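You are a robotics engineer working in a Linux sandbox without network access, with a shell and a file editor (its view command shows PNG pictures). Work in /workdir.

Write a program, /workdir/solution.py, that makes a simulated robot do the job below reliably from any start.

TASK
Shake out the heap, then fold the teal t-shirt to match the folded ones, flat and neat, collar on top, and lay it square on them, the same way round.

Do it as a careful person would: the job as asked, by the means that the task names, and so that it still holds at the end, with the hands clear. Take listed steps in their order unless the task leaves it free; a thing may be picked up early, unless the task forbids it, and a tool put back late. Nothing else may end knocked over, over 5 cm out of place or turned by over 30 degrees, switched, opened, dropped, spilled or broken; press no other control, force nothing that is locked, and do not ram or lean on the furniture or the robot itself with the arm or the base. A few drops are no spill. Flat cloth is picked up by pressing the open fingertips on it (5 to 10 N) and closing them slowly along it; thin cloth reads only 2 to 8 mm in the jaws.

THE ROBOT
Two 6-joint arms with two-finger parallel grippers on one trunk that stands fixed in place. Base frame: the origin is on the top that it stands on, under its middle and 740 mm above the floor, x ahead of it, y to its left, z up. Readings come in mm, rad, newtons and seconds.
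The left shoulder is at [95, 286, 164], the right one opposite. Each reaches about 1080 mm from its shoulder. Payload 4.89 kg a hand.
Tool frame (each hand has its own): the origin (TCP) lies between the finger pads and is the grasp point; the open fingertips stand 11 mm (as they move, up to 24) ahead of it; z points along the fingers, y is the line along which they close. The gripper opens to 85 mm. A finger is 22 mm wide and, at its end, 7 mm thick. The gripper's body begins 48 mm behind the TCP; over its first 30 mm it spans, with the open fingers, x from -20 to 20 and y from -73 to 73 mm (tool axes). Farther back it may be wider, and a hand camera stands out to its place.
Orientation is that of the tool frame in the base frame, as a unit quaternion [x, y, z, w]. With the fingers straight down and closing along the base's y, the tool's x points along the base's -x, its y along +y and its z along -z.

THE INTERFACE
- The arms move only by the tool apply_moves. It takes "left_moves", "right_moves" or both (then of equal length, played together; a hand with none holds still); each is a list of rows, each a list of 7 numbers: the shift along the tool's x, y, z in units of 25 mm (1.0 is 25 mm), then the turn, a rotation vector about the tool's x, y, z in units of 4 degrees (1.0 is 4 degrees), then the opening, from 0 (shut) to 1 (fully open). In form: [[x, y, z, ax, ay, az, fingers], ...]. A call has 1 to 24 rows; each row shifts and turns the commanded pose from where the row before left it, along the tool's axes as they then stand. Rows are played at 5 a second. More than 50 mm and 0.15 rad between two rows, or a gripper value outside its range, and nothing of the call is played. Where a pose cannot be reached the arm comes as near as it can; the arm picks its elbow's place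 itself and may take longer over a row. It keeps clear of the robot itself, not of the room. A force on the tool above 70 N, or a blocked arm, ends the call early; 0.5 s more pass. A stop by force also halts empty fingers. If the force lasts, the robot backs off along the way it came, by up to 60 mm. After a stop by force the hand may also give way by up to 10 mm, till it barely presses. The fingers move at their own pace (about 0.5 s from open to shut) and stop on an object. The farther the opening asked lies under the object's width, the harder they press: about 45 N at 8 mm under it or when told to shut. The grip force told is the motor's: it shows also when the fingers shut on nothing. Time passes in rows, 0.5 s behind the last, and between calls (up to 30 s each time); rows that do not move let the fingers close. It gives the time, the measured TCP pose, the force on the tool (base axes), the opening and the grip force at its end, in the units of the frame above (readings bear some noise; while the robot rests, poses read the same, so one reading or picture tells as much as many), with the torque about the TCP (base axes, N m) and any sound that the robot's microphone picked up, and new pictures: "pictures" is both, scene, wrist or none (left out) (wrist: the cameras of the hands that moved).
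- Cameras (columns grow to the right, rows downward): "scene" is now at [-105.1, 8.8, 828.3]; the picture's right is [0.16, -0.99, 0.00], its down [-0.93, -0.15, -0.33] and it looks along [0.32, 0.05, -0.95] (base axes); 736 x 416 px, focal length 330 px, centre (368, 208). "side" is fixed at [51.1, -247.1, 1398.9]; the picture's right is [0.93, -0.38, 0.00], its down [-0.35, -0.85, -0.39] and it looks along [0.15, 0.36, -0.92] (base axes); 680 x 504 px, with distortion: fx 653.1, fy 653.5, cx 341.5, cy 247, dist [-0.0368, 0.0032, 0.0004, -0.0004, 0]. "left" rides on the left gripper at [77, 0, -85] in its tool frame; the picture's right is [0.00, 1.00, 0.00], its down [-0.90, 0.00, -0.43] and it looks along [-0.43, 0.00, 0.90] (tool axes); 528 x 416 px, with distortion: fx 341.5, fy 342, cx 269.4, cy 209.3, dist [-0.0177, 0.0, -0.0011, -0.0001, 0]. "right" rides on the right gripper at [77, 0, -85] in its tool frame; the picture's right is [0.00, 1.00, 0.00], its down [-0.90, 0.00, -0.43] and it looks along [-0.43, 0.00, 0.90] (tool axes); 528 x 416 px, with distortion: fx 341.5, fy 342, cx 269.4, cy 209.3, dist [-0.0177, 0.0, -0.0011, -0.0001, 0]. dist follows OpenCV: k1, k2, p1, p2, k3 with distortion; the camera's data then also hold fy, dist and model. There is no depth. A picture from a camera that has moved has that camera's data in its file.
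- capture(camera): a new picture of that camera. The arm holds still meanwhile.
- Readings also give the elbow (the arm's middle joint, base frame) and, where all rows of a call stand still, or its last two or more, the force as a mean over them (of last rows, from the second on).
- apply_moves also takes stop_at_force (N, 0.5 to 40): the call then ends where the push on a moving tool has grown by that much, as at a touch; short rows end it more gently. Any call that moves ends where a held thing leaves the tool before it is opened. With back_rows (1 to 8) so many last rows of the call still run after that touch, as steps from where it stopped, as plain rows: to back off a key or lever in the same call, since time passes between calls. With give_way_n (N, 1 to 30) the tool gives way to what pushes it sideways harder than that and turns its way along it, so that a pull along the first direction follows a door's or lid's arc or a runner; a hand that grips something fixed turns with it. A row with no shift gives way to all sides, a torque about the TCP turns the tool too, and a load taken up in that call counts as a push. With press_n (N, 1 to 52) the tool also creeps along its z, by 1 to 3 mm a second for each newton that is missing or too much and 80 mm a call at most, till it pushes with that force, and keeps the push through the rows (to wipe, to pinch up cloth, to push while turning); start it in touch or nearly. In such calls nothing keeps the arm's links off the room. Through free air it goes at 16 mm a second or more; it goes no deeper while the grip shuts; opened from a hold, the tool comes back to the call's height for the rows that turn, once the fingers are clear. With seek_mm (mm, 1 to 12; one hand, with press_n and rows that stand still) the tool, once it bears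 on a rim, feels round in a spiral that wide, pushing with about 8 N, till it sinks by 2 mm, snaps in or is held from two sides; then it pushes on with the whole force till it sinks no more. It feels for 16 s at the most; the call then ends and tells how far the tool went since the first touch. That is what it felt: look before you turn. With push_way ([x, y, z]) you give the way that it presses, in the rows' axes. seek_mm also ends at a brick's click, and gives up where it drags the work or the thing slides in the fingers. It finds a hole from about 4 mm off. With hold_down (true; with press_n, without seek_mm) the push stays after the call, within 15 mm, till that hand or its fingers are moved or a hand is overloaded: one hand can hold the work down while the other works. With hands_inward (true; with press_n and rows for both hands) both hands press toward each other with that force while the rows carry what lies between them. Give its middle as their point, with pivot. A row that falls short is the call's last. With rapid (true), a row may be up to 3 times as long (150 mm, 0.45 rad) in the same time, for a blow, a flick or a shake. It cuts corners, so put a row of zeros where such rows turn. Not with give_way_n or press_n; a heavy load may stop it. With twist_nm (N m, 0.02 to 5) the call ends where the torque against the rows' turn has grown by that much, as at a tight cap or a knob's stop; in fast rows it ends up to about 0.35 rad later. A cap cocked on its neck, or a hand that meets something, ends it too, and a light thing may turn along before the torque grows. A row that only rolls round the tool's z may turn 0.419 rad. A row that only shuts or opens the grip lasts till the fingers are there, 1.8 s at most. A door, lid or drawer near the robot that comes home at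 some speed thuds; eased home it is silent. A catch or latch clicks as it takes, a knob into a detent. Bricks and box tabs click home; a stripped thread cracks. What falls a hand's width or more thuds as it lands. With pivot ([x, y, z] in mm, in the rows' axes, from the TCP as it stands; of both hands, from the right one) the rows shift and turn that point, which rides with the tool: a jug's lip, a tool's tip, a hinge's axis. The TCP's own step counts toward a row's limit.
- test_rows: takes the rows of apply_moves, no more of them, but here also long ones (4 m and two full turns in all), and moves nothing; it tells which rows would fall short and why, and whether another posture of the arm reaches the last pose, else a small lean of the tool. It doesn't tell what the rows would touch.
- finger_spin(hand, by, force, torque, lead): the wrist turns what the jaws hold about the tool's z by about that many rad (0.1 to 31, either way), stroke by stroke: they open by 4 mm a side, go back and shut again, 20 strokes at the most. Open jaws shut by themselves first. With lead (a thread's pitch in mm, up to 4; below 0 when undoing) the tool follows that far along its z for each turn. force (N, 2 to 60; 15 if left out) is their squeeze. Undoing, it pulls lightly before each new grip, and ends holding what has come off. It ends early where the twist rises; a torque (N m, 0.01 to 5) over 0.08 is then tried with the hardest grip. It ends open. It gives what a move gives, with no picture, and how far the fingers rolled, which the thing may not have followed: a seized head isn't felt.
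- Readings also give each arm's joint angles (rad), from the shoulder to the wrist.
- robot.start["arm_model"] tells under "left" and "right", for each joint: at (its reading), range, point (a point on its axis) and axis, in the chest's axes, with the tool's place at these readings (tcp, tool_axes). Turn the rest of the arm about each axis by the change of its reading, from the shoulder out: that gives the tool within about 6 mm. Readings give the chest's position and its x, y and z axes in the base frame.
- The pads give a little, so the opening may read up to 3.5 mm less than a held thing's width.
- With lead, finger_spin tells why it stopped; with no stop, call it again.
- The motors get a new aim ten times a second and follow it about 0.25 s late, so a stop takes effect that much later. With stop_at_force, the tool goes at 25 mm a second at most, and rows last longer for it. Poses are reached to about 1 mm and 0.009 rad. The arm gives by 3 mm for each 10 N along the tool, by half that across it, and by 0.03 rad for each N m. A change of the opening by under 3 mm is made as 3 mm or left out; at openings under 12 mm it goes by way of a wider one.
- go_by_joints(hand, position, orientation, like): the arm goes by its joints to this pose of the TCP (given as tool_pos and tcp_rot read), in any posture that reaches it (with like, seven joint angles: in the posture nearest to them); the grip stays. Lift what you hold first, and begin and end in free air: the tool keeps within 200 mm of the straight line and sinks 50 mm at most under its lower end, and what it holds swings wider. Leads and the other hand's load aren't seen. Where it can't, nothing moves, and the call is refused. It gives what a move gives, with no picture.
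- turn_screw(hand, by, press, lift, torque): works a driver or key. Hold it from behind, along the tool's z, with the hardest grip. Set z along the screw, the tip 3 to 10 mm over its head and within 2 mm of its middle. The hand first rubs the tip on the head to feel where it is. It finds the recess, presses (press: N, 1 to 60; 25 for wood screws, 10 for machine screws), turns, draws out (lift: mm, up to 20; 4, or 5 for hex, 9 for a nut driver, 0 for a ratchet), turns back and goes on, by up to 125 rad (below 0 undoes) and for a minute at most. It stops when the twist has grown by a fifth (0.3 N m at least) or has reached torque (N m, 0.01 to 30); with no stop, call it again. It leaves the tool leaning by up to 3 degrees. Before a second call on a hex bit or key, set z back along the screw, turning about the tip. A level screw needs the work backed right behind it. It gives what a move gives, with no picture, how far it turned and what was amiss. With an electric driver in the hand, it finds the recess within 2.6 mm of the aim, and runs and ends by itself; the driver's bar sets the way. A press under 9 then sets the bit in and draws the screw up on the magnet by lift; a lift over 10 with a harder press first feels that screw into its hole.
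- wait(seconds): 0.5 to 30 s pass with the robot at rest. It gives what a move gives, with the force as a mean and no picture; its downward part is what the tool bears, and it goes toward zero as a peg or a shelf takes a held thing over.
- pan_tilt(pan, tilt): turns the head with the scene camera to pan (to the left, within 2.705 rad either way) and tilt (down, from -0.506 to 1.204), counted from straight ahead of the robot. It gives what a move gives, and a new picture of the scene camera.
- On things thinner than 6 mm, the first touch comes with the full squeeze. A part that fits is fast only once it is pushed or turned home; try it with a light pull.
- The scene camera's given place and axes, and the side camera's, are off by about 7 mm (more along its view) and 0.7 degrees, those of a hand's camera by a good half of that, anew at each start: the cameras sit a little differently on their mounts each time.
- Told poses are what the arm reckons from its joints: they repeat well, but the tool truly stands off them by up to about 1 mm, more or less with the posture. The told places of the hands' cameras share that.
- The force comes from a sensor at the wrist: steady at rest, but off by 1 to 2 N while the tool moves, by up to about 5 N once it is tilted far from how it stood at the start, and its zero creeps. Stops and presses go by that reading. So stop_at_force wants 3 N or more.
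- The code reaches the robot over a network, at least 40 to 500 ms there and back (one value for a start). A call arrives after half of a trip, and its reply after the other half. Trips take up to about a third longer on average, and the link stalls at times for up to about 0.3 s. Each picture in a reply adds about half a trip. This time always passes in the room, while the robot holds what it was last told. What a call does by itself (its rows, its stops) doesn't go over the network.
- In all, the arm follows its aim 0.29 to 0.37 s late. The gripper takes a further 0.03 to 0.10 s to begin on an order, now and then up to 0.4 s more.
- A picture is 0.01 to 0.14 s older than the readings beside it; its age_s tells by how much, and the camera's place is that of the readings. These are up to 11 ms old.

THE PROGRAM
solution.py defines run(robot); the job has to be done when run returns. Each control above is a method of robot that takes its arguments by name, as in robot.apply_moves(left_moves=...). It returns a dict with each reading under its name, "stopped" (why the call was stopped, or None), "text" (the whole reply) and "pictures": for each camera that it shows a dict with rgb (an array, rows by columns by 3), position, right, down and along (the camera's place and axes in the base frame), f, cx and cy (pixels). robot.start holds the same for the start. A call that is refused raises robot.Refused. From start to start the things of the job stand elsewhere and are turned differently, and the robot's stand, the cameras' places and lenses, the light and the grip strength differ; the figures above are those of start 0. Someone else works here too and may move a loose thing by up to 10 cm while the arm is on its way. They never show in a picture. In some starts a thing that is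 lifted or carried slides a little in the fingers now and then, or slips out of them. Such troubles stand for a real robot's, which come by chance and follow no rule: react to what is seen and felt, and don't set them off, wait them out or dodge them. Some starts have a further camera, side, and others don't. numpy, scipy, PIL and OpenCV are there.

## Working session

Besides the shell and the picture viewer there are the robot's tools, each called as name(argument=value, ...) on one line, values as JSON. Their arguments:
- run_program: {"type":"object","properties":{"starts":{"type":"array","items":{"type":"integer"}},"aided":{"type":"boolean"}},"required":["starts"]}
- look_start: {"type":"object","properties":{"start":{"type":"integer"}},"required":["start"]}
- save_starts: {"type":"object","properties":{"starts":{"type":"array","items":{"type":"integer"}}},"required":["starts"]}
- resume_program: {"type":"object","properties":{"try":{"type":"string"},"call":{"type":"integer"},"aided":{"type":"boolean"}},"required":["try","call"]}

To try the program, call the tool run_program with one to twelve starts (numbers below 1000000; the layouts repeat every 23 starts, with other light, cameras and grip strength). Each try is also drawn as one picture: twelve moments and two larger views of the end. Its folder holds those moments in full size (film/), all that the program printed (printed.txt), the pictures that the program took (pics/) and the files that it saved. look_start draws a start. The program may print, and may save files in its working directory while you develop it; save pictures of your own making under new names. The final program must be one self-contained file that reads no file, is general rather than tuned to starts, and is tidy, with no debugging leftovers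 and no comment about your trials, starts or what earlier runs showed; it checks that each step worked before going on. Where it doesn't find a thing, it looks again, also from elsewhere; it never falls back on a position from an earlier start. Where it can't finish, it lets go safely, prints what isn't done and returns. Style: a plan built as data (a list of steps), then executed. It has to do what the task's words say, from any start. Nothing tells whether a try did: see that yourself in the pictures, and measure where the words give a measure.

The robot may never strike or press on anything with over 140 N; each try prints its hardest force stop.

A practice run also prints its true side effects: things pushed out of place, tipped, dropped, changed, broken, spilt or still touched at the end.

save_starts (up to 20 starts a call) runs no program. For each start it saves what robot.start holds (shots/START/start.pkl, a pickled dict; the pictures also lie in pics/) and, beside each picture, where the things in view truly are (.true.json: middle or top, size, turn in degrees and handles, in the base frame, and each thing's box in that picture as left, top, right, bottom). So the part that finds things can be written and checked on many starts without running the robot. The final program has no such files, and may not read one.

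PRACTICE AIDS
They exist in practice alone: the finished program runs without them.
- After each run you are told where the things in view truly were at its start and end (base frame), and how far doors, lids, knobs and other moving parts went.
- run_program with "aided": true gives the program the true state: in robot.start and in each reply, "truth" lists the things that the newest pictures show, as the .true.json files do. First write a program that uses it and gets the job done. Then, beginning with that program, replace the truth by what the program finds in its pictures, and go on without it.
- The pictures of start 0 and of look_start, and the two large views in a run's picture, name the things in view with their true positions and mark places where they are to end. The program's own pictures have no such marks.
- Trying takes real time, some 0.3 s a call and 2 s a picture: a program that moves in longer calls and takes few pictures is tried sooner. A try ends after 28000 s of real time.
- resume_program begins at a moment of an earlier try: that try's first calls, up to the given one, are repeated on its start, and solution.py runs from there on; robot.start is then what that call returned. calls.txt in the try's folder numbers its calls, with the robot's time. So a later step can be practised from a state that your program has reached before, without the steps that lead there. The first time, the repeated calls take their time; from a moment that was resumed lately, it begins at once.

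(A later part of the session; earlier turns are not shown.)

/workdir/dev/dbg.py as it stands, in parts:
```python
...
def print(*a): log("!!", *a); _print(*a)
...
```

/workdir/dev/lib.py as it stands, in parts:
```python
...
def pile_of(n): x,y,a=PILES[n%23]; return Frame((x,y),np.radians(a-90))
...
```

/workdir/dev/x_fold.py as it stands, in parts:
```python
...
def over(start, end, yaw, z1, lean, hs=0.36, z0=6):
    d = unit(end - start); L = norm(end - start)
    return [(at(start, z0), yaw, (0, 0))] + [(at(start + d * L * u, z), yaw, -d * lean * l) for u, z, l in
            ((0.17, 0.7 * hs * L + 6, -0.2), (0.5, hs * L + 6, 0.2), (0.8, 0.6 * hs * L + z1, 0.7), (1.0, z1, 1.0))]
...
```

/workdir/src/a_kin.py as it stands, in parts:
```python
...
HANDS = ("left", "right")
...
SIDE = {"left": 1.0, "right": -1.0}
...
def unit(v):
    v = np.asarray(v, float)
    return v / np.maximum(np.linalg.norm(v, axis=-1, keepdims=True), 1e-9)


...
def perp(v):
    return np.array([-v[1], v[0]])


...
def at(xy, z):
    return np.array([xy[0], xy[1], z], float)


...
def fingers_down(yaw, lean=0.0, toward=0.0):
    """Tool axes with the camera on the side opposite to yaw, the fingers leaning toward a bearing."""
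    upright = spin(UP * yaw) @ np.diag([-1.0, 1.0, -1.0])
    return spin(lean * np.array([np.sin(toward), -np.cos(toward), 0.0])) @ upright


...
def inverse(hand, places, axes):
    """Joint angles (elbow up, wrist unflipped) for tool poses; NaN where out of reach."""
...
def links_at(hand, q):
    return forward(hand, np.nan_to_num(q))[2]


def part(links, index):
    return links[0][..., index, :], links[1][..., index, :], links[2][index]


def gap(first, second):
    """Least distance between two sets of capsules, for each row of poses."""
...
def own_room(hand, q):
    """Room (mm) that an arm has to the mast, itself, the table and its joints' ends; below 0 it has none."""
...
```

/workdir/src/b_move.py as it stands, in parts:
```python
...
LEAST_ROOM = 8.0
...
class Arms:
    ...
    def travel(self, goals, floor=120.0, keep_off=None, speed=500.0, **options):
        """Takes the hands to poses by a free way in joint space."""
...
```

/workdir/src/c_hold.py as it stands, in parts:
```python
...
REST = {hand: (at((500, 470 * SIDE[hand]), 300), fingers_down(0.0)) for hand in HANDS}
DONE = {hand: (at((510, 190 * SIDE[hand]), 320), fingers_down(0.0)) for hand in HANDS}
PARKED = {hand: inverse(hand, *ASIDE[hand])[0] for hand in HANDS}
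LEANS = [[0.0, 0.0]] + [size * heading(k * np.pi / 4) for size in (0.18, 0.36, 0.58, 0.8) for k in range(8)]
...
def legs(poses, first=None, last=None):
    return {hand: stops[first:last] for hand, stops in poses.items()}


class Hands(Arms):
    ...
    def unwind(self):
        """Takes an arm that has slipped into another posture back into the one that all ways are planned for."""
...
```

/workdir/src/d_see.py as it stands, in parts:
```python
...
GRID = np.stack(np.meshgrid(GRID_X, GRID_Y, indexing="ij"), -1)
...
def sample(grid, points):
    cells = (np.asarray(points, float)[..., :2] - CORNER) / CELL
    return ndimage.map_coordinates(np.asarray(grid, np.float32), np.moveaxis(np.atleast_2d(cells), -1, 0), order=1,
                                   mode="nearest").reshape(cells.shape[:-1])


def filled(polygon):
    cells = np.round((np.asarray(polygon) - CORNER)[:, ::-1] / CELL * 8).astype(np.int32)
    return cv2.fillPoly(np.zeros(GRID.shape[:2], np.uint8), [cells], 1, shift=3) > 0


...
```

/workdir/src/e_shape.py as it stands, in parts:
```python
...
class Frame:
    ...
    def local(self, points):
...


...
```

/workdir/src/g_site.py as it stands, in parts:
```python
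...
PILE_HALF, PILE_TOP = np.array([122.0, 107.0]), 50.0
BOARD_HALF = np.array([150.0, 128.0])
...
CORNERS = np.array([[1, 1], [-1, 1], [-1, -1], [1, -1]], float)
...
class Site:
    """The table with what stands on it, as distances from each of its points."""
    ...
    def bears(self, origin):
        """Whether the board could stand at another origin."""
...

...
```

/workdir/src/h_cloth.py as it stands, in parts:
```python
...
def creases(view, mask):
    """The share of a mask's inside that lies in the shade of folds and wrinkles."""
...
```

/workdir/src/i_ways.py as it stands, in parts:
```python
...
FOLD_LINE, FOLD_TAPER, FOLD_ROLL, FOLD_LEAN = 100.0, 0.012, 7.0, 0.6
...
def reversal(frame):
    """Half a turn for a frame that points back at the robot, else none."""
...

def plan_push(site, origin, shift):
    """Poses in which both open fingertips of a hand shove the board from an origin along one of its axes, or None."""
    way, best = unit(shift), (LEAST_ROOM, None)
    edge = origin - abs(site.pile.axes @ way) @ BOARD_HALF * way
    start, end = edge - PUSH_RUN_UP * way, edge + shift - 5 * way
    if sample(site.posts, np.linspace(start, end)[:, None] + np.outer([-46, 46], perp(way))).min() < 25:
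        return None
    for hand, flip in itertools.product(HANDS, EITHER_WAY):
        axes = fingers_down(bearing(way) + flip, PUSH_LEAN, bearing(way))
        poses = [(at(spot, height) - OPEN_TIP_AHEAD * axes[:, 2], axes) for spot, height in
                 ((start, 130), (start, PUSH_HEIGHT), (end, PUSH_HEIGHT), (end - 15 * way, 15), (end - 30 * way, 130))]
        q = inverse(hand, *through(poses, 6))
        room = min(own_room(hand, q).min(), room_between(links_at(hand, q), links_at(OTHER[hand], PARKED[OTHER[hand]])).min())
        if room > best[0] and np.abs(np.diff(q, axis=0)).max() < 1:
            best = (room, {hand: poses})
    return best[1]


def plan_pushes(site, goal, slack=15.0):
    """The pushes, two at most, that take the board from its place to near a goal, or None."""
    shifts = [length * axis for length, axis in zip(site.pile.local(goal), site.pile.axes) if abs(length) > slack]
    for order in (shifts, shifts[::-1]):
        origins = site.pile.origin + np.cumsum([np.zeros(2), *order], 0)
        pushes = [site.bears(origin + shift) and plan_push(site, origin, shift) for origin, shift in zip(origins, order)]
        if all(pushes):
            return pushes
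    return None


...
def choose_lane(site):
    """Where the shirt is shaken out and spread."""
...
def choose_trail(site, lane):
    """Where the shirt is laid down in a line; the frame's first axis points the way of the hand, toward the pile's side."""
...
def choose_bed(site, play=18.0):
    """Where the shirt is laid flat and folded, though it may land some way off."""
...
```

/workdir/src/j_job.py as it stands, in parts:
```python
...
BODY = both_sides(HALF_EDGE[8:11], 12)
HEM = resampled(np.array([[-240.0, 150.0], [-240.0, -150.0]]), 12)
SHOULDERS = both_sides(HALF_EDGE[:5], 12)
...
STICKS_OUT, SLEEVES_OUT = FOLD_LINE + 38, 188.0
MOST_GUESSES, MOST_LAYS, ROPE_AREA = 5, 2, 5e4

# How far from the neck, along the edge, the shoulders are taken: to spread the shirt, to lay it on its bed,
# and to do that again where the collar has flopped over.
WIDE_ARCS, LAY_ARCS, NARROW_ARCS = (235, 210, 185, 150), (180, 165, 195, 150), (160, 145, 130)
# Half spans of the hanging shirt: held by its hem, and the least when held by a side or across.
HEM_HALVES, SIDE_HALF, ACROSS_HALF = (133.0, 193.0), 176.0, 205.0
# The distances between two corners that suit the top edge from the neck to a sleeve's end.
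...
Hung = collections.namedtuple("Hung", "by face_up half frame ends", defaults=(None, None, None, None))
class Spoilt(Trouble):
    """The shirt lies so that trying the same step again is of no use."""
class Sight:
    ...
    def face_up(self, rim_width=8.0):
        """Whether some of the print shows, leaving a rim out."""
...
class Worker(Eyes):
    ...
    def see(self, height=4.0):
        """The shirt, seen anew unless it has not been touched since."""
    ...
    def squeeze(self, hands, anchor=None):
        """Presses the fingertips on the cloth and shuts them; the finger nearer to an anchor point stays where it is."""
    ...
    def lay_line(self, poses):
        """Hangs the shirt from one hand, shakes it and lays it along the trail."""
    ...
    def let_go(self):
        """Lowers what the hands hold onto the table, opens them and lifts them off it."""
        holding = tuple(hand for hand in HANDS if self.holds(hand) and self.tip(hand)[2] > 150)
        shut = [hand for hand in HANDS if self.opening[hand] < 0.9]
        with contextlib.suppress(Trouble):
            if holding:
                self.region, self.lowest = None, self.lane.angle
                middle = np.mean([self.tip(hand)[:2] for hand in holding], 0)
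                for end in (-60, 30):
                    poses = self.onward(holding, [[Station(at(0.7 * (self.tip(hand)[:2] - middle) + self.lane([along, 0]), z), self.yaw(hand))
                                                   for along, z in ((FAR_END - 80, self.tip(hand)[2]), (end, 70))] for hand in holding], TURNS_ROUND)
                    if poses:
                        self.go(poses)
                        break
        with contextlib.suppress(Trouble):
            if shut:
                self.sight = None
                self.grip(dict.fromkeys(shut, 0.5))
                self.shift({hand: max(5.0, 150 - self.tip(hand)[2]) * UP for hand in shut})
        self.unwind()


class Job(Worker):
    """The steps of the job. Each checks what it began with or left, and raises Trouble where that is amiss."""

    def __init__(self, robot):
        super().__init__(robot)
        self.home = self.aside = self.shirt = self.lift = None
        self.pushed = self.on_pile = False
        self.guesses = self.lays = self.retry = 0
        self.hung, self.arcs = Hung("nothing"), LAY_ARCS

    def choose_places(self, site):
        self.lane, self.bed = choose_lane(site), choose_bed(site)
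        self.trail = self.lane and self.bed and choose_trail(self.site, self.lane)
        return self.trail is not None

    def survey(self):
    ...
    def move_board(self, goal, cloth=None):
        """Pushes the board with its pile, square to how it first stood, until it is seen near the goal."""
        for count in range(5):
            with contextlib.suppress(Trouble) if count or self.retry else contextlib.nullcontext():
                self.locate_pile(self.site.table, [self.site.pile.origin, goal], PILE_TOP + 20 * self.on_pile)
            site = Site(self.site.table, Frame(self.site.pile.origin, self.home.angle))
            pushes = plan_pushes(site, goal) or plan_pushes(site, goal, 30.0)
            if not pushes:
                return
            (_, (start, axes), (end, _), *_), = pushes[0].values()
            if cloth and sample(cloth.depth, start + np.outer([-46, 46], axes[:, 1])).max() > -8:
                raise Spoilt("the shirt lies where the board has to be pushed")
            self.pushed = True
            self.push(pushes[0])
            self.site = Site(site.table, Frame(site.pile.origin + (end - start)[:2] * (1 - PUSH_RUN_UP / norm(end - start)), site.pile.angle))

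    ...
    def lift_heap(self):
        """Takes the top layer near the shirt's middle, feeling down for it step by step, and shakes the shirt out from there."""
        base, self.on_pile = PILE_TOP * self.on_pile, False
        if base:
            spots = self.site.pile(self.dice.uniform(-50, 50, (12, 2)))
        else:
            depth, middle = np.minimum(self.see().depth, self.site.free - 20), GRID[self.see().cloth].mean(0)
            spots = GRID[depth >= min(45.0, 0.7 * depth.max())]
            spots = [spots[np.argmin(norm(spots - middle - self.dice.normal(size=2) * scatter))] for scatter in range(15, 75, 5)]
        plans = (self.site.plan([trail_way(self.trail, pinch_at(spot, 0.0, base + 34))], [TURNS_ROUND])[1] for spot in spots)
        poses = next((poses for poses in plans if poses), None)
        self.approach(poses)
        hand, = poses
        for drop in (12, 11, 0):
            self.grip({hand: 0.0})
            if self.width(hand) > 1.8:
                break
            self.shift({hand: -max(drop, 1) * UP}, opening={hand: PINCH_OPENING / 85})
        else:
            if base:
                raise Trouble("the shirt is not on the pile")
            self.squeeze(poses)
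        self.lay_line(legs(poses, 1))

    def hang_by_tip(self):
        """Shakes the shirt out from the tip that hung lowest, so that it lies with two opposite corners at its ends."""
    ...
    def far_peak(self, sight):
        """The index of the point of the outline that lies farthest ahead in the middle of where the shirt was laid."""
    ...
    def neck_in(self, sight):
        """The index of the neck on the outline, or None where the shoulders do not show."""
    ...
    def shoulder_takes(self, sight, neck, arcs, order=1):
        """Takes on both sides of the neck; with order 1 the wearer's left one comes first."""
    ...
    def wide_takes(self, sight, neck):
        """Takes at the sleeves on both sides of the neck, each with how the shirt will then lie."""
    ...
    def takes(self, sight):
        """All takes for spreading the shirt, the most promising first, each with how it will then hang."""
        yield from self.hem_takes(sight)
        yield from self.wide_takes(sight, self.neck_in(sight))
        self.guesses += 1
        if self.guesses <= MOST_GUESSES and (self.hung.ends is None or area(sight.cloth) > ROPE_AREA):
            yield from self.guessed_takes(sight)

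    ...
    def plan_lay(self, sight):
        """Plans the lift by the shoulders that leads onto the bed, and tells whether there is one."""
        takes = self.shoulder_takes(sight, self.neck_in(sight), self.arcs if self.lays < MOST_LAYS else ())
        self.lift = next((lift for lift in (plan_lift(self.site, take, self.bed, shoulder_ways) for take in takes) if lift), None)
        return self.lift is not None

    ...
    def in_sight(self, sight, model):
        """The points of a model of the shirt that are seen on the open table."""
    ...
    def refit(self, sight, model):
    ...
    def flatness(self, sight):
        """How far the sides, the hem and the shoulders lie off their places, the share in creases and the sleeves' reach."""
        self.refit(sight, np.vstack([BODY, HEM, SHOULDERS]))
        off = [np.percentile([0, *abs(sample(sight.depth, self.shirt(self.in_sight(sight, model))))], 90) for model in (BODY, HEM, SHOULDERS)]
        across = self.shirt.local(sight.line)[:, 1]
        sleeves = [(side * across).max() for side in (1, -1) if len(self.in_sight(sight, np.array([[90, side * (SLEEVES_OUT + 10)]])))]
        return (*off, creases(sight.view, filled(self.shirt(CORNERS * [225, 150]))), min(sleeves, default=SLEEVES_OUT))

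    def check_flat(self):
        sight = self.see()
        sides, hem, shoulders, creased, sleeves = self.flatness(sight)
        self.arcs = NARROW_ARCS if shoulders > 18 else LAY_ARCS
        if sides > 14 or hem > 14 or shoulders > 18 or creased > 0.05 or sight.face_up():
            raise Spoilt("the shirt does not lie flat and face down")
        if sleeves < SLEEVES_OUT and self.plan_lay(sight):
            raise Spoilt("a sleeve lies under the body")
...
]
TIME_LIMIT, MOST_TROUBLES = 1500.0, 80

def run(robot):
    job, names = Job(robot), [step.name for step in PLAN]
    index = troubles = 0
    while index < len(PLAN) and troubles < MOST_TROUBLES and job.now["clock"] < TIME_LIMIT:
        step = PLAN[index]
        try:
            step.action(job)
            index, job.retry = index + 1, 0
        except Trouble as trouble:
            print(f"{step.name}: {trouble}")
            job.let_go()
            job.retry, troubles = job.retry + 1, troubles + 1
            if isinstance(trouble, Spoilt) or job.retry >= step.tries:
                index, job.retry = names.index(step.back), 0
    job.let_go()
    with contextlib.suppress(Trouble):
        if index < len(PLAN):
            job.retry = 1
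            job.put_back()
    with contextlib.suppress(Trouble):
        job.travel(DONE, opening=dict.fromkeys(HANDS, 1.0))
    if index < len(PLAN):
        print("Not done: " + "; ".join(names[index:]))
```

View /workdir/dev/a.png

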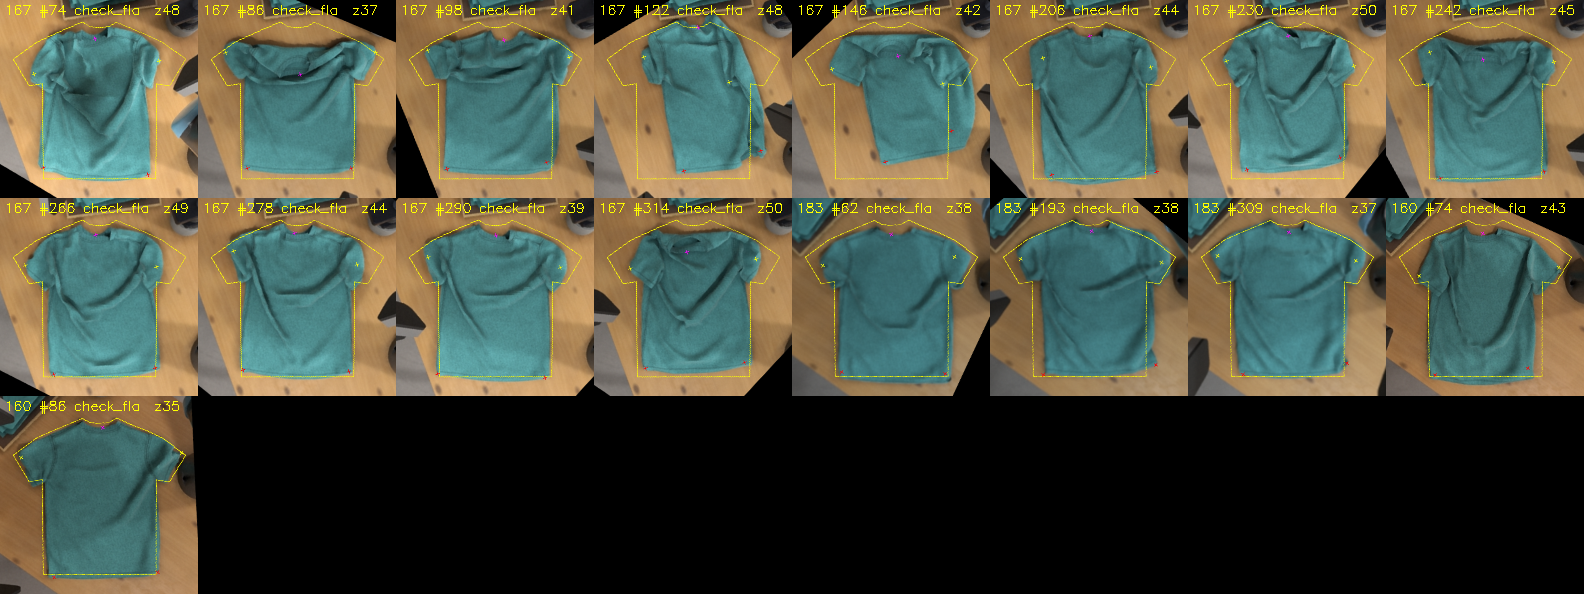

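```bash
cd /workdir; mkdir -p dev/old7; cp src/*.py dev/old7/; cat > /tmp/e1.py <<'E'
import re
def sub(f,a,b):
    s=open(f).read(); assert s.count(a)==1,(f,a,s.count(a)); open(f,'w').write(s.replace(a,b))
J,I,C='src/j_job.py','src/i_ways.py','src/c_hold.py'
sub(J,'''# How far from the neck, along the edge, the shoulders are taken: to spread the shirt, to lay it on its bed,
# and to do that again where the collar has flopped over.
WIDE_ARCS, LAY_ARCS, NARROW_ARCS = (235, 210, 185, 150), (180, 165, 195, 150), (160, 145, 130)
''','''# How far from the neck, along the edge, the shoulders are taken: to spread the shirt, to lay it on its bed,
# to do that again where the collar has flopped over, and to lay it on a bed that points back at the robot.
WIDE_ARCS, LAY_ARCS = (235, 210, 185, 150), (180, 165, 195, 150)
NARROW_ARCS, BACKWARD_ARCS = (160, 145, 130), (197, 184, 170, 155)
''')
sub(J,'''        takes = self.shoulder_takes(sight, self.neck_in(sight), self.arcs if self.lays < MOST_LAYS else ())
''','''        arcs = BACKWARD_ARCS if reversal(self.bed) else NARROW_ARCS if self.collar_flopped else LAY_ARCS
        takes = self.shoulder_takes(sight, self.neck_in(sight), arcs if self.lays < MOST_LAYS else ())
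''')
sub(J,'''        self.pushed = self.on_pile = False
        self.guesses = self.lays = self.retry = 0
        self.hung, self.arcs = Hung("nothing"), LAY_ARCS
''','''        self.pushed = self.on_pile = self.collar_flopped = False
        self.guesses = self.lays = self.retry = 0
        self.hung, self.most_creased = Hung("nothing"), 0.05
''')
sub(J,'''        yield from self.wide_takes(sight, self.neck_in(sight))
''','''        yield from self.wide_takes(sight, self.far_peak(sight) if self.hung.frame is self.bed else self.neck_in(sight))
''')
sub(J,'''        """How far the sides, the hem and the shoulders lie off their places, the share in creases and the sleeves' reach."""
        self.refit(sight, np.vstack([BODY, HEM, SHOULDERS]))
        off = [np.percentile([0, *abs(sample(sight.depth, self.shirt(self.in_sight(sight, model))))], 90) for model in (BODY, HEM, SHOULDERS)]
        across = self.shirt.local(sight.line)[:, 1]
        sleeves = [(side * across).max() for side in (1, -1) if len(self.in_sight(sight, np.array([[90, side * (SLEEVES_OUT + 10)]])))]
        return (*off, creases(sight.view, filled(self.shirt(CORNERS * [225, 150]))), min(sleeves, default=SLEEVES_OUT))

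    def check_flat(self):
        sight = self.see()
        sides, hem, shoulders, creased, sleeves = self.flatness(sight)
        self.arcs = NARROW_ARCS if shoulders > 18 else LAY_ARCS
        if sides > 14 or hem > 14 or shoulders > 18 or creased > 0.05 or sight.face_up():
            raise Spoilt("the shirt does not lie flat and face down")
''','''        """How far the sides, the hem, the shoulders and the collar lie off their places, the share in creases and the sleeves' reach."""
        self.refit(sight, np.vstack([BODY, HEM, SHOULDERS]))
        off = [np.percentile([0, *abs(sample(sight.depth, self.shirt(self.in_sight(sight, model))))], 90)
               for model in (BODY, HEM, SHOULDERS[abs(SHOULDERS[:, 1]) < FOLD_LINE + 15])]
        along, across = self.shirt.local(sight.line).T
        collar = SHOULDERS[:, 0].max() - along[abs(across) < 90].max()
        sleeves = [(side * across).max() for side in (1, -1) if len(self.in_sight(sight, np.array([[90, side * (SLEEVES_OUT + 10)]])))]
        return (*off, collar, creases(sight.view, filled(self.shirt(CORNERS * [225, 150]))), min(sleeves, default=SLEEVES_OUT))

    def check_flat(self):
        sight = self.see()
        sides, hem, shoulders, collar, creased, sleeves = self.flatness(sight)
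        self.collar_flopped = shoulders > 18 or collar > 12
        if sides > 14 or hem > 14 or self.collar_flopped or creased > self.most_creased or sight.face_up():
            self.most_creased = min(0.07, self.most_creased + 0.005)
            raise Spoilt("the shirt does not lie flat and face down")
''')
sub(J,'plan_pushes(site, goal) or plan_pushes(site, goal, 30.0)','plan_pushes(site, goal) or plan_pushes(site, goal, 30.0, (0.0, 16.0, -16.0, 30.0, -30.0))')
sub(I,'''def plan_push(site, origin, shift):
    """Poses in which both open fingertips of a hand shove the board from an origin along one of its axes, or None."""
    way, best = unit(shift), (LEAST_ROOM, None)
    edge = origin - abs(site.pile.axes @ way) @ BOARD_HALF * way
''','''def plan_push(site, origin, shift, off_middle):
    """Poses in which both open fingertips of a hand shove the board from an origin along one of its axes, or None."""
    way, best = unit(shift), (LEAST_ROOM, None)
    edge = origin - abs(site.pile.axes @ way) @ BOARD_HALF * way + off_middle * perp(way)
''')
sub(I,'''def plan_pushes(site, goal, slack=15.0):
''','''def plan_pushes(site, goal, slack=15.0, offsets=(0.0,)):
''')
sub(I,'''        pushes = [site.bears(origin + shift) and plan_push(site, origin, shift) for origin, shift in zip(origins, order)]
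''','''        pushes = [site.bears(origin + shift) and next(filter(None, (plan_push(site, origin, shift, offset) for offset in offsets)), None)
                  for origin, shift in zip(origins, order)]
''')
sub(C,'''DONE = {hand: (at((510, 190 * SIDE[hand]), 320), fingers_down(0.0)) for hand in HANDS}
''','''END_POSES = {hand: [(at((510, 190 * SIDE[hand]), 320), fingers_down(0.0)), (at((60, 800 * SIDE[hand]), 330), fingers_down(1.57 * SIDE[hand]))]
             for hand in HANDS}
''')
sub(J,'''        self.unwind()


class Job''','''        self.unwind()

    def withdraw(self):
        """Parks the arms so that no part of them stands close over the pile."""
        def clearance(hand, pose):
            return min(75.0, gap(part(links_at(hand, inverse(hand, *pose)), slice(1, None)), self.site.pile_rods)[0]) if self.site else 0

        self.travel({hand: max(poses, key=lambda pose: clearance(hand, pose)) for hand, poses in END_POSES.items()},
                    opening=dict.fromkeys(HANDS, 1.0))


class Job''')
sub(J,'''        job.travel(DONE, opening=dict.fromkeys(HANDS, 1.0))
''','''        job.withdraw()
''')
E
python3 /tmp/e1.py; grep -n "DONE\|\.arcs" src/*.py dev/*.py | head; cat > /tmp/q84.py <<'E'
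exec(open('/workdir/dev/lib.py').read())
for n in range(23):
    s=Site(GRID[...,0]*0+100,pile_of(n)); out=[]
    for h in HANDS: out.append([round(gap(part(links_at(h,inverse(h,*p)),slice(1,None)),s.pile_rods)[0]) for p in END_POSES[h]])
    if min(o[0] for o in out)<130: print(n,out)
print([own_room(h,inverse(h,*p)) for h in HANDS for p in END_POSES[h]])
E
python3 /tmp/q84.py; OMP_NUM_THREADS=1 python3 /tmp/q83.py '027_*' | cut -c1-60 > /tmp/o1 & OMP_NUM_THREADS=1 python3 /tmp/q83.py '026_*' | cut -c1-60 > /tmp/o2; wait; paste /tmp/o1 /tmp/o2 | sed 's/np.float64//; s/ top[^\t]*//g'
```

```text
src/a_kin.py:112:        yaw = np.arctan2(w[:, 1], w[:, 0]) + side * np.arcsin(WRIST_OFFSET / norm(w[:, :2]))
dev/kin.py:25:    yaw = np.arctan2(w[1], w[0]) + s * np.arcsin(OFFSET / r)
1 [[125, 116], [409, 531]]
4 [[105, 79], [434, 564]]
5 [[64, 101], [350, 486]]
6 [[330, 466], [51, 109]]
14 [[113, 57], [493, 663]]
18 [[122, 49], [600, 729]]
22 [[334, 469], [56, 110]]
[array([124.86158456]), array([112.28115628]), array([124.86158456]), array([112.28115628])]
185 143 [5, 3, 4, (-0.217), 0.022, 213]	161 90 [4, 2, 2, np.float64(-3.433), 0.037, 248]
186 101 [5, 4, 23, (0.146), 0.015, 211]	162 102 [3, 6, 9, 3, 0.03, 216]
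186 113 [3, 4, 21, 4, 0.004, 213]	162 208 [6, 3, 7, (-5.984), 0.012, 196]
186 200 [4, 3, 8, (-2.716), 0.021, 206]	162 320 [4, 4, 23, np.float64(-1.313), 0.018, 195]
189 172 [9, 15, 71, 71, 0.051, 217]	165 90 [5, 3, 8, (0.643), 0.001, 215]
189 184 [7, 3, 70, 75, 0.023, 231]	166 114 [5, 3, 7, (-5.616), 0.005, 223]
189 208 [4, 4, 11, (0.979), 0.005, 209]	167 74 [18, 20, 17, 6, 0.094, 190]
190 76 [11, 9, 16, 6, 0.068, 210]	167 86 [7, 6, 83, 85, 0.073, 224]
190 88 [4, 7, 8, 6, 0.023, 223]	167 98 [8, 12, 41, 37, 0.083, 208]
191 75 [3, 7, 22, (-1.065), 0.023, 221]	167 122 [58, 15, 14, 5, 0.091, 151]
191 127 [5, 5, 92, 71, 0.075, 199]	167 146 [27, 17, 36, 63, 0.065, 230]
191 175 [2, 4, 8, (-2.006), 0.017, 209]	167 206 [12, 11, 17, 4, 0.063, 186]
192 88 [7, 6, (0.0), 64, 0.062, 177]	167 230 [20, 11, 42, 7, 0.103, 188]
192 100 [3, 4, (0.0), 113, 0.07, 191]	167 242 [9, 6, 52, 48, 0.066, 204]
192 124 [3, 3, 6, (-0.062), 0.022, 216]	167 266 [12, 11, 20, 7, 0.083, 192]
194 89 [4, 2, 4, (-2.463), 0.011, 231]	167 278 [11, 15, 15, 4, 0.067, 197]
199 224 [5, 7, 37, 13, 0.036, 191]	167 290 [9, 10, 16, 2, 0.058, 213]
201 107 [2, 2, 9, (-1.021), 0.023, 213]	167 314 [18, 16, 44, 43, 0.102, 192]
202 136 [8, 5, 10, (-10.435), 0.006, 226]	168 99 [5, 5, 43, 15, 0.018, 197]
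203 91 [6, 3, 4, (-3.47), 0.001, 233]	168 111 [4, 2, 38, 30, 0.013, 198]
203 232 [5, 4, 5, (0.065), 0.006, 227]	168 185 [6, 3, 6, 1, 0.015, 195]
203 334 [9, 8, 6, (-2.68), 0.012, 220]	168 267 [8, 5, 6, 4, 0.003, 221]
206 148 [7, 7, 32, 9, 0.049, 216]	171 99 [4, 2, 16, 3, 0.003, 234]
206 160 [10, 8, 14, 5, 0.06, 205]	171 247 [4, 4, 50, 41, 0.066, 201]
206 184 [8, 10, 25, 17, 0.089, 206]	171 275 [7, 2, 12, (-4.68), 0.014, 211]
206 196 [8, 13, 22, 9, 0.071, 212]	174 76 [30, 23, (0.0), 54, 0.146, 175]
206 220 [22, 13, 63, 64, 0.107, 199]	174 88 [6, 3, 79, 51, 0.071, 194]
206 244 [20, 11, 66, 68, 0.093, 202]	174 136 [5, 3, 8, (-0.677), 0.014, 196]
206 268 [23, 15, 63, 62, 0.098, 193]	179 366 [4, 4, 16, (0.544), 0.005, 225]
206 292 [46, 27, 66, 58, 0.137, 198]	180 285 [5, 3, (0.0), 46, 0.029, 180]
206 316 [15, 11, 60, 63, 0.11, 200]	181 92 [21, 17, 11, 5, 0.096, 217]
206 340 [14, 10, 57, 56, 0.092, 208]	181 104 [49, 42, 7, 6, 0.062, 198]
206 364 [14, 13, 64, 62, 0.091, 219]	181 116 [25, 24, 11, 9, 0.06, 204]
206 388 [16, 10, 62, 60, 0.113, 214]	181 140 [6, 3, 13, (-7.714), 0.016, 226]
	183 62 [4, 6, 12, 6, 0.029, 222]
	183 193 [11, 11, 11, 2, 0.046, 223]
	183 309 [11, 7, 11, (0.379), 0.049, 228]
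```

```bash
cd /workdir; cat > /tmp/e2.py <<'E'
def sub(f,a,b):
    s=open(f).read(); assert s.count(a)==1,(f,a,s.count(a)); open(f,'w').write(s.replace(a,b))
J='src/j_job.py'
sub(J,'''90)
               for model in (BODY, HEM, SHOULDERS[abs(SHOULDERS[:, 1]) < FOLD_LINE + 15])]
''','''90) for model in (BODY, HEM, SHOULDERS)]
''')
sub(J,'''        self.lane, self.bed = choose_lane(site), choose_bed(site)
        self.trail = self.lane and self.bed and choose_trail(self.site, self.lane)
        return self.trail is not None
''','''        lane, bed = choose_lane(site), choose_bed(site)
        trail = lane and bed and choose_trail(self.site, lane)
        if trail:
            self.lane, self.bed, self.trail = lane, bed, trail
        return trail is not None
''')
sub(J,'''        base, self.on_pile = PILE_TOP * self.on_pile, False
''','''        base = PILE_TOP * (self.on_pile and self.retry < 2)
''')
sub(J,'''            self.squeeze(poses)
        self.lay_line(legs(poses, 1))
''','''            self.squeeze(poses)
        self.on_pile = False
        self.lay_line(legs(poses, 1))
''')
sub(J,'TIME_LIMIT, MOST_TROUBLES = 1500.0, 80','TIME_LIMIT, MOST_TROUBLES = 1800.0, 80')
sub(J,'''        except Trouble as trouble:
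            print(f"{step.name}''','''        except (Trouble, ValueError, IndexError) as trouble:
            print(f"{step.name}''')
E
python3 /tmp/e2.py; cat src/[a-y]_*.py > /tmp/final.py; python3 - <<'E'
import ast,re,collections
s=open('/tmp/final.py').read(); t=ast.parse(s)
names=[]
for n in ast.walk(t):
    if isinstance(n,(ast.FunctionDef,ast.ClassDef)): names.append(n.name)
    if isinstance(n,(ast.Import,ast.ImportFrom)): names+= [a.asname or a.name for a in n.names]
for n in t.body:
    if isinstance(n,ast.Assign): names+=[x.id for tg in n.targets for x in ast.walk(tg) if isinstance(x,ast.Name)]
print('unused',[n for n in set(names) if len(re.findall(r'\b'+n+r'\b',s))<2])
print(max(map(len,s.splitlines())), len(s.splitlines()), re.findall(r'print\(.*',s), re.findall(r'open\(|truth|pickle',s))
E
sed -n 1,50p src/a_kin.py; sed -n 1,58p src/b_move.py; cat src/d_see.py
```

```text
unused ['force', '__call__']
158 1949 ['print(view, cloth):', 'print(sight.view, sight.cloth), self.hung.by == "hem" or self.hung.frame is self.bed', 'print(view, cloths[0])', 'print(f"{step.name}: {trouble}")', 'print("Not done: " + "; ".join(names[index:]))'] []
import collections
import contextlib
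import itertools

import cv2
import numpy as np
from scipy import ndimage, optimize
from scipy.spatial.transform import Rotation

# ---------------------------------------------------------------- geometry

HANDS = ("left", "right")
OTHER = {"left": "right", "right": "left"}
SIDE = {"left": 1.0, "right": -1.0}
UP = np.array([0.0, 0.0, 1.0])


def unit(v):
    v = np.asarray(v, float)
    return v / np.maximum(np.linalg.norm(v, axis=-1, keepdims=True), 1e-9)


def norm(v):
    return np.linalg.norm(v, axis=-1)


def heading(angle):
    return np.array([np.cos(angle), np.sin(angle)])


def bearing(v):
    return float(np.arctan2(v[1], v[0]))


def perp(v):
    return np.array([-v[1], v[0]])


def wrap(angle):
    return (angle + np.pi) % (2 * np.pi) - np.pi


def at(xy, z):
    return np.array([xy[0], xy[1], z], float)


def spin(vector):
    return Rotation.from_rotvec(vector).as_matrix()




# ---------------------------------------------------------------- moving

ROW_MM, ROW_RAD, ROWS_A_CALL = 48.0, 0.145, 24
LEAST_ROOM = 8.0


class Trouble(Exception):
    """A step did not work out; the plan goes on from what is seen then."""


def blend(start, end, shares):
    """Poses on the straight way between two poses."""
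    turn = Rotation.from_matrix(start[1].T @ end[1]).as_rotvec()
    shares = np.asarray(shares, float)[:, None]
    return start[0] + shares * (end[0] - start[0]), start[1] @ spin(shares * turn)


def steps_of(track):
    places, axes = track
    turns = Rotation.from_matrix(np.swapaxes(axes[:-1], 1, 2) @ axes[1:]).as_rotvec()
    return np.einsum("nji,nj->ni", axes[:-1], np.diff(places, axis=0)), turns


def through(poses, samples=12):
    """A finely sampled track through poses, straight from each to the next."""
    shares = np.arange(1, samples + 1) / samples
    legs = [blend(a, b, shares) for a, b in zip(poses, poses[1:])]
    return (np.concatenate([[poses[0][0]]] + [leg[0] for leg in legs]),
            np.concatenate([[poses[0][1]]] + [leg[1] for leg in legs]))


def paced(tracks, row_mm, row_rad):
    """The tracks cut into rows that take each hand no faster than asked."""
    effort = 1e-6
    for track in tracks.values():
        shifts, turns = steps_of(track)
        effort = np.maximum(effort, np.maximum(norm(shifts) / row_mm, norm(turns) / row_rad))
    time = np.concatenate([[0], np.cumsum(effort)])
    marks = np.interp(np.linspace(0, time[-1], int(np.ceil(time[-1])) + 1), time, np.arange(len(time)))
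    index = np.minimum(marks.astype(int), len(time) - 2)
    share = (marks - index)[:, None]
    result = {}
    for hand, (places, axes) in tracks.items():
        turns = steps_of((places, axes))[1][index]
        result[hand] = (places[index] + share * (places[index + 1] - places[index]), axes[index] @ spin(share * turns))
    return result


class Arms:
    """Both arms: readings, checked moves and pictures."""

    def __init__(self, robot):
        self.robot, self.now = robot, robot.start
        self.opening = {hand: 0.0 if self.width(hand) < 20 else min(1.0, self.width(hand) / 85) for hand in HANDS}
        self.dice = np.random.default_rng(0)
        self.keep_off = None


# ---------------------------------------------------------------- seeing

CELL = 2.0
GRID_X, GRID_Y = np.arange(-300.0, 1000.0, CELL), np.arange(-800.0, 800.0, CELL)
GRID = np.stack(np.meshgrid(GRID_X, GRID_Y, indexing="ij"), -1)
CORNER = GRID[0, 0]


def project(camera, points):
    """Pixels of points in the base frame; far outside the picture for what the camera cannot see."""
    offset = np.asarray(points, float) - camera["position"]
    depth = offset @ np.asarray(camera["along"])
    x, y = (offset @ np.asarray(camera[axis]) / np.maximum(depth, 1.0) for axis in ("right", "down"))
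    k1, k2, p1, p2, k3 = camera.get("dist", [0.0] * 5)
    r2 = x * x + y * y
    radial = 1 + r2 * (k1 + r2 * (k2 + r2 * k3))
    pixels = np.stack([camera["f"] * (x * radial + 2 * p1 * x * y + p2 * (r2 + 2 * x * x)) + camera["cx"],
                       camera.get("fy", camera["f"]) * (y * radial + p1 * (r2 + 2 * y * y) + 2 * p2 * x * y)
                       + camera["cy"]], -1)
    return np.where(((depth < 1) | (r2 > 4))[..., None], -1e4, pixels)


def colours(rgb):
    """Masks of teal cloth, purple print and wood, by ratios that brightness does not change."""
    smooth = cv2.GaussianBlur(rgb.astype(np.float32), (0, 0), 0.8) + 6
    green, blue = np.log(smooth[..., 1] / smooth[..., 0]), np.log(smooth[..., 2] / smooth[..., 1])
    return ((green > 0.14) & (green - 1.3 * blue > 0.27), (blue > 0.28) & (green < -0.05),
            (green < -0.1) & (blue < -0.2) & (blue < green + 0.12))


def disc(radius):
    return cv2.getStructuringElement(cv2.MORPH_ELLIPSE, (2 * int(round(radius / CELL)) + 1,) * 2)


def grown(mask, radius):
    change = cv2.dilate if radius > 0 else cv2.erode
    return change(mask.astype(np.uint8), disc(abs(radius))) > 0


def area(mask):
    return float(mask.sum()) * CELL ** 2


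def blobs(mask):
    """The connected parts of a mask, largest first."""
    count, labels, stats, _ = cv2.connectedComponentsWithStats(mask.astype(np.uint8), connectivity=4)
    return [labels == 1 + k for k in np.argsort(-stats[1:, cv2.CC_STAT_AREA])[:6]]


def sample(grid, points):
    cells = (np.asarray(points, float)[..., :2] - CORNER) / CELL
    return ndimage.map_coordinates(np.asarray(grid, np.float32), np.moveaxis(np.atleast_2d(cells), -1, 0), order=1,
                                   mode="nearest").reshape(cells.shape[:-1])


def filled(polygon):
    cells = np.round((np.asarray(polygon) - CORNER)[:, ::-1] / CELL * 8).astype(np.int32)
    return cv2.fillPoly(np.zeros(GRID.shape[:2], np.uint8), [cells], 1, shift=3) > 0


def depth_in(mask):
    """Signed distance to a mask's edge, positive inside."""
    inside, outside = (cv2.distanceTransform(m.astype(np.uint8), cv2.DIST_L2, 5) for m in (mask, ~mask))
    return CELL * np.where(mask, inside - 0.5, 0.5 - outside)


def resampled(line, step):
    run = np.concatenate([[0], np.cumsum(norm(np.diff(line, axis=0)))])
    marks = np.linspace(0, run[-1], max(2, int(round(run[-1] / step)) + 1))
    return np.stack([np.interp(marks, run, line[:, k]) for k in range(2)], 1)


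def outline(mask, step=CELL):
    """The outer edge of a mask, counter-clockwise seen from above, in even steps."""
    found = max(cv2.findContours(mask.astype(np.uint8), cv2.RETR_EXTERNAL, cv2.CHAIN_APPROX_NONE)[0], key=len)
    line = ndimage.gaussian_filter1d(found[:, 0, ::-1] * CELL + CORNER, 1.2, axis=0, mode="wrap")
    if (line[:, 0] * np.roll(line[:, 1], -1) - line[:, 1] * np.roll(line[:, 0], -1)).sum() < 0:
        line = line[::-1]
    return resampled(np.vstack([line, line[:1]]), step)[:-1]


def robot_cover(arms, name, camera):
    """The pixels of a picture that the robot itself may hide."""
    cover = np.zeros(camera["rgb"].shape[:2], np.uint8)
    bodies = [part(MAST, slice(0, 3))]
    for hand in HANDS:
        links = part(links_at(hand, arms.joints(hand)), slice(0, 7 if hand == name else 10))
        bodies.append((links[0][0], links[1][0], links[2]))
        for side in (-1, 1):
            inner = arms.width(hand) / 2 - 1
            finger = [(x * half, side * y, z) for x in (-1, 1) for half, z, reach in ((12, 25 - inner / 3.2, 12), (16, -55, 34))
                      for y in (inner, inner + reach)]
            pixels = project(camera, arms.place(hand) + np.array(finger) @ arms.axes(hand).T)
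            if (pixels > -1e4).all():
                cv2.fillConvexPoly(cover, cv2.convexHull(pixels.astype(np.int32)), 1)
    for starts, ends, radii in bodies:
        for start, end, radius in zip(starts, ends, radii):
            balls = np.linspace(start, end, int(norm(end - start) / 12) + 2)
            depths = (balls - camera["position"]) @ np.asarray(camera["along"])
            for pixel, depth, far in zip(project(camera, balls), depths, norm(balls - camera["position"])):
                if pixel[0] > -1e4 and far > 2.2 * radius + 60:
                    cv2.circle(cover, tuple(int(v) for v in pixel), int(camera["f"] * (radius + 2) * far / depth ** 2), 1, -1)
    return cover


class View:
    """A picture laid onto a level plane."""

    def __init__(self, camera, cover, height):
        self.camera, self.cover, self.height = camera, cover, height
        self.eye = np.asarray(camera["position"], float)
        pixels = project(camera, np.dstack([GRID, np.full(GRID.shape[:2], height)])).astype(np.float32)
        self.rgb = cv2.remap(camera["rgb"], pixels, None, cv2.INTER_LINEAR)
        self.seen = cv2.remap(1 - cover, pixels, None, cv2.INTER_NEAREST) > 0
        self.teal, self.purple, self.wood = (mask & self.seen for mask in colours(self.rgb))

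    def level(self, height):
        return View(self.camera, self.cover, height)

    def hide(self, points):
        """Takes what lies behind the body with these corner points as not seen."""
        cast = self.eye + (points - self.eye) * ((self.eye[2] - self.height) / (self.eye[2] - points[:, 2]))[:, None]
        self.seen = self.seen & ~filled(cv2.convexHull(cast[:, :2].astype(np.float32))[:, 0])
        self.teal, self.purple, self.wood = (mask & self.seen for mask in (self.teal, self.purple, self.wood))
        return self

    def add(self, other):
        """Fills in from another view what this one does not show."""
        for name in ("teal", "purple", "wood", "seen"):
            setattr(self, name, np.where(self.seen, getattr(self, name), getattr(other, name)))


class Eyes(Hands):
    """Looks at places on the table with the cameras."""

    def __init__(self, robot):
        super().__init__(robot)
        self.mounts = {}
        for hand in HANDS:
            camera, (place, axes) = robot.start["pictures"][hand], self.pose(hand)
            self.mounts[hand] = {**camera, "position": axes.T @ (camera["position"] - place),
                                 **{axis: axes.T @ camera[axis] for axis in ("right", "down", "along")}}

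    def view(self, name, height=4.0):
        camera = self.picture(name)
        return View(camera, robot_cover(self, name, camera), height)

    def head_view(self, target, height=4.0):
        toward = np.asarray(target, float) - self.robot.start["pictures"]["scene"]["position"]
        tilt = min(1.2, np.arctan2(-toward[2], norm(toward[:2])))
        camera = self.call("pan_tilt", pan=0.5 * bearing(toward), tilt=float(tilt))["pictures"]["scene"]
        return View(camera, robot_cover(self, "scene", camera), height)

    def lookouts(self, hand, points, other_q, keep_off):
        """Poses from which a hand's camera sees the points past the arms, and their costs."""
        mount, count = self.mounts[hand], 2500
        middle = (points.min(0) + points.max(0)) / 2
        eyes = middle + self.dice.uniform([-130, -130, 300], [130, 130, 680], (count, 3))
        along = unit(middle + self.dice.uniform(-150, 150, (count, 3)) * [1, 1, 0] - eyes)
        right = unit(np.cross(along, np.c_[heading(self.dice.uniform(-np.pi, np.pi, count)).T, np.zeros(count)]))
        axes = np.stack([right, np.cross(along, right), along], -1) @ np.array([mount[k] for k in ("right", "down", "along")])
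        axes = Rotation.from_matrix(axes).as_matrix()
        places = eyes - axes @ mount["position"]
        u, v = np.moveaxis(project(mount, (points - places[:, None]) @ axes), -1, 0)
        rows, columns = mount["rgb"].shape[:2]
        tip_u, tip_v = project(mount, [13, 38, 14])
        hidden = (v > tip_v - 6) & (abs(u - mount["cx"]) > tip_u - mount["cx"] - 6)
        cost = 20 * (hidden | (u < 6) | (v < 6) | (u > columns - 6) | (v > rows - 6)).mean(1)
        cost += (eyes[:, 2] - middle[2]) / 500 + 3 * norm((eyes - middle)[:, :2]) / (eyes[:, 2] - middle[2])
        best = np.argsort(cost)[:400]
        places, axes, eyes, cost = places[best], axes[best], eyes[best], cost[best]
        q = inverse(hand, places, axes)
        links, others = links_at(hand, q), links_at(OTHER[hand], other_q)
        room = np.minimum(own_room(hand, q), room_between(links, others))
        if keep_off is not None:
            room = np.minimum(room, gap(part(links, slice(3, 11)), keep_off))
        cost += shortfall(room) + 0.08 * np.nan_to_num(norm(q - self.joints(hand)))
        for point in points:
            ray = (eyes[:, None], point[None, None], np.zeros(1))
            cost += 20 / len(points) * (np.min([gap(ray, part(links, slice(0, 7))), gap(ray, others), gap(ray, MAST)], 0) < 0)
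        return places, axes, cost

    def look(self, points, height=4.0, hands=HANDS, keep_off=None):
        """A view of points on the table from above, by one of the given hands; these end open."""
        points, options = np.c_[points, np.full(len(points), height)], []
        for hand in hands:
            resting = {OTHER[hand]: REST[OTHER[hand]]} if OTHER[hand] in hands else {}
            other_q = inverse(OTHER[hand], *REST[OTHER[hand]]) if resting else self.joints(OTHER[hand])
            places, axes, cost = self.lookouts(hand, points, other_q, keep_off or self.keep_off)
            options += [(cost[k], hand, {hand: (places[k], axes[k]), **resting}) for k in np.argsort(cost)[:4]]
        for _, hand, goals in sorted(options, key=lambda option: option[0]):
            try:
                self.travel(goals, keep_off=keep_off, opening=dict.fromkeys(hands, 1.0), rest=1)
                return self.view(hand, height)
            except Trouble:
                continue
        raise Trouble("no place to look from")
```

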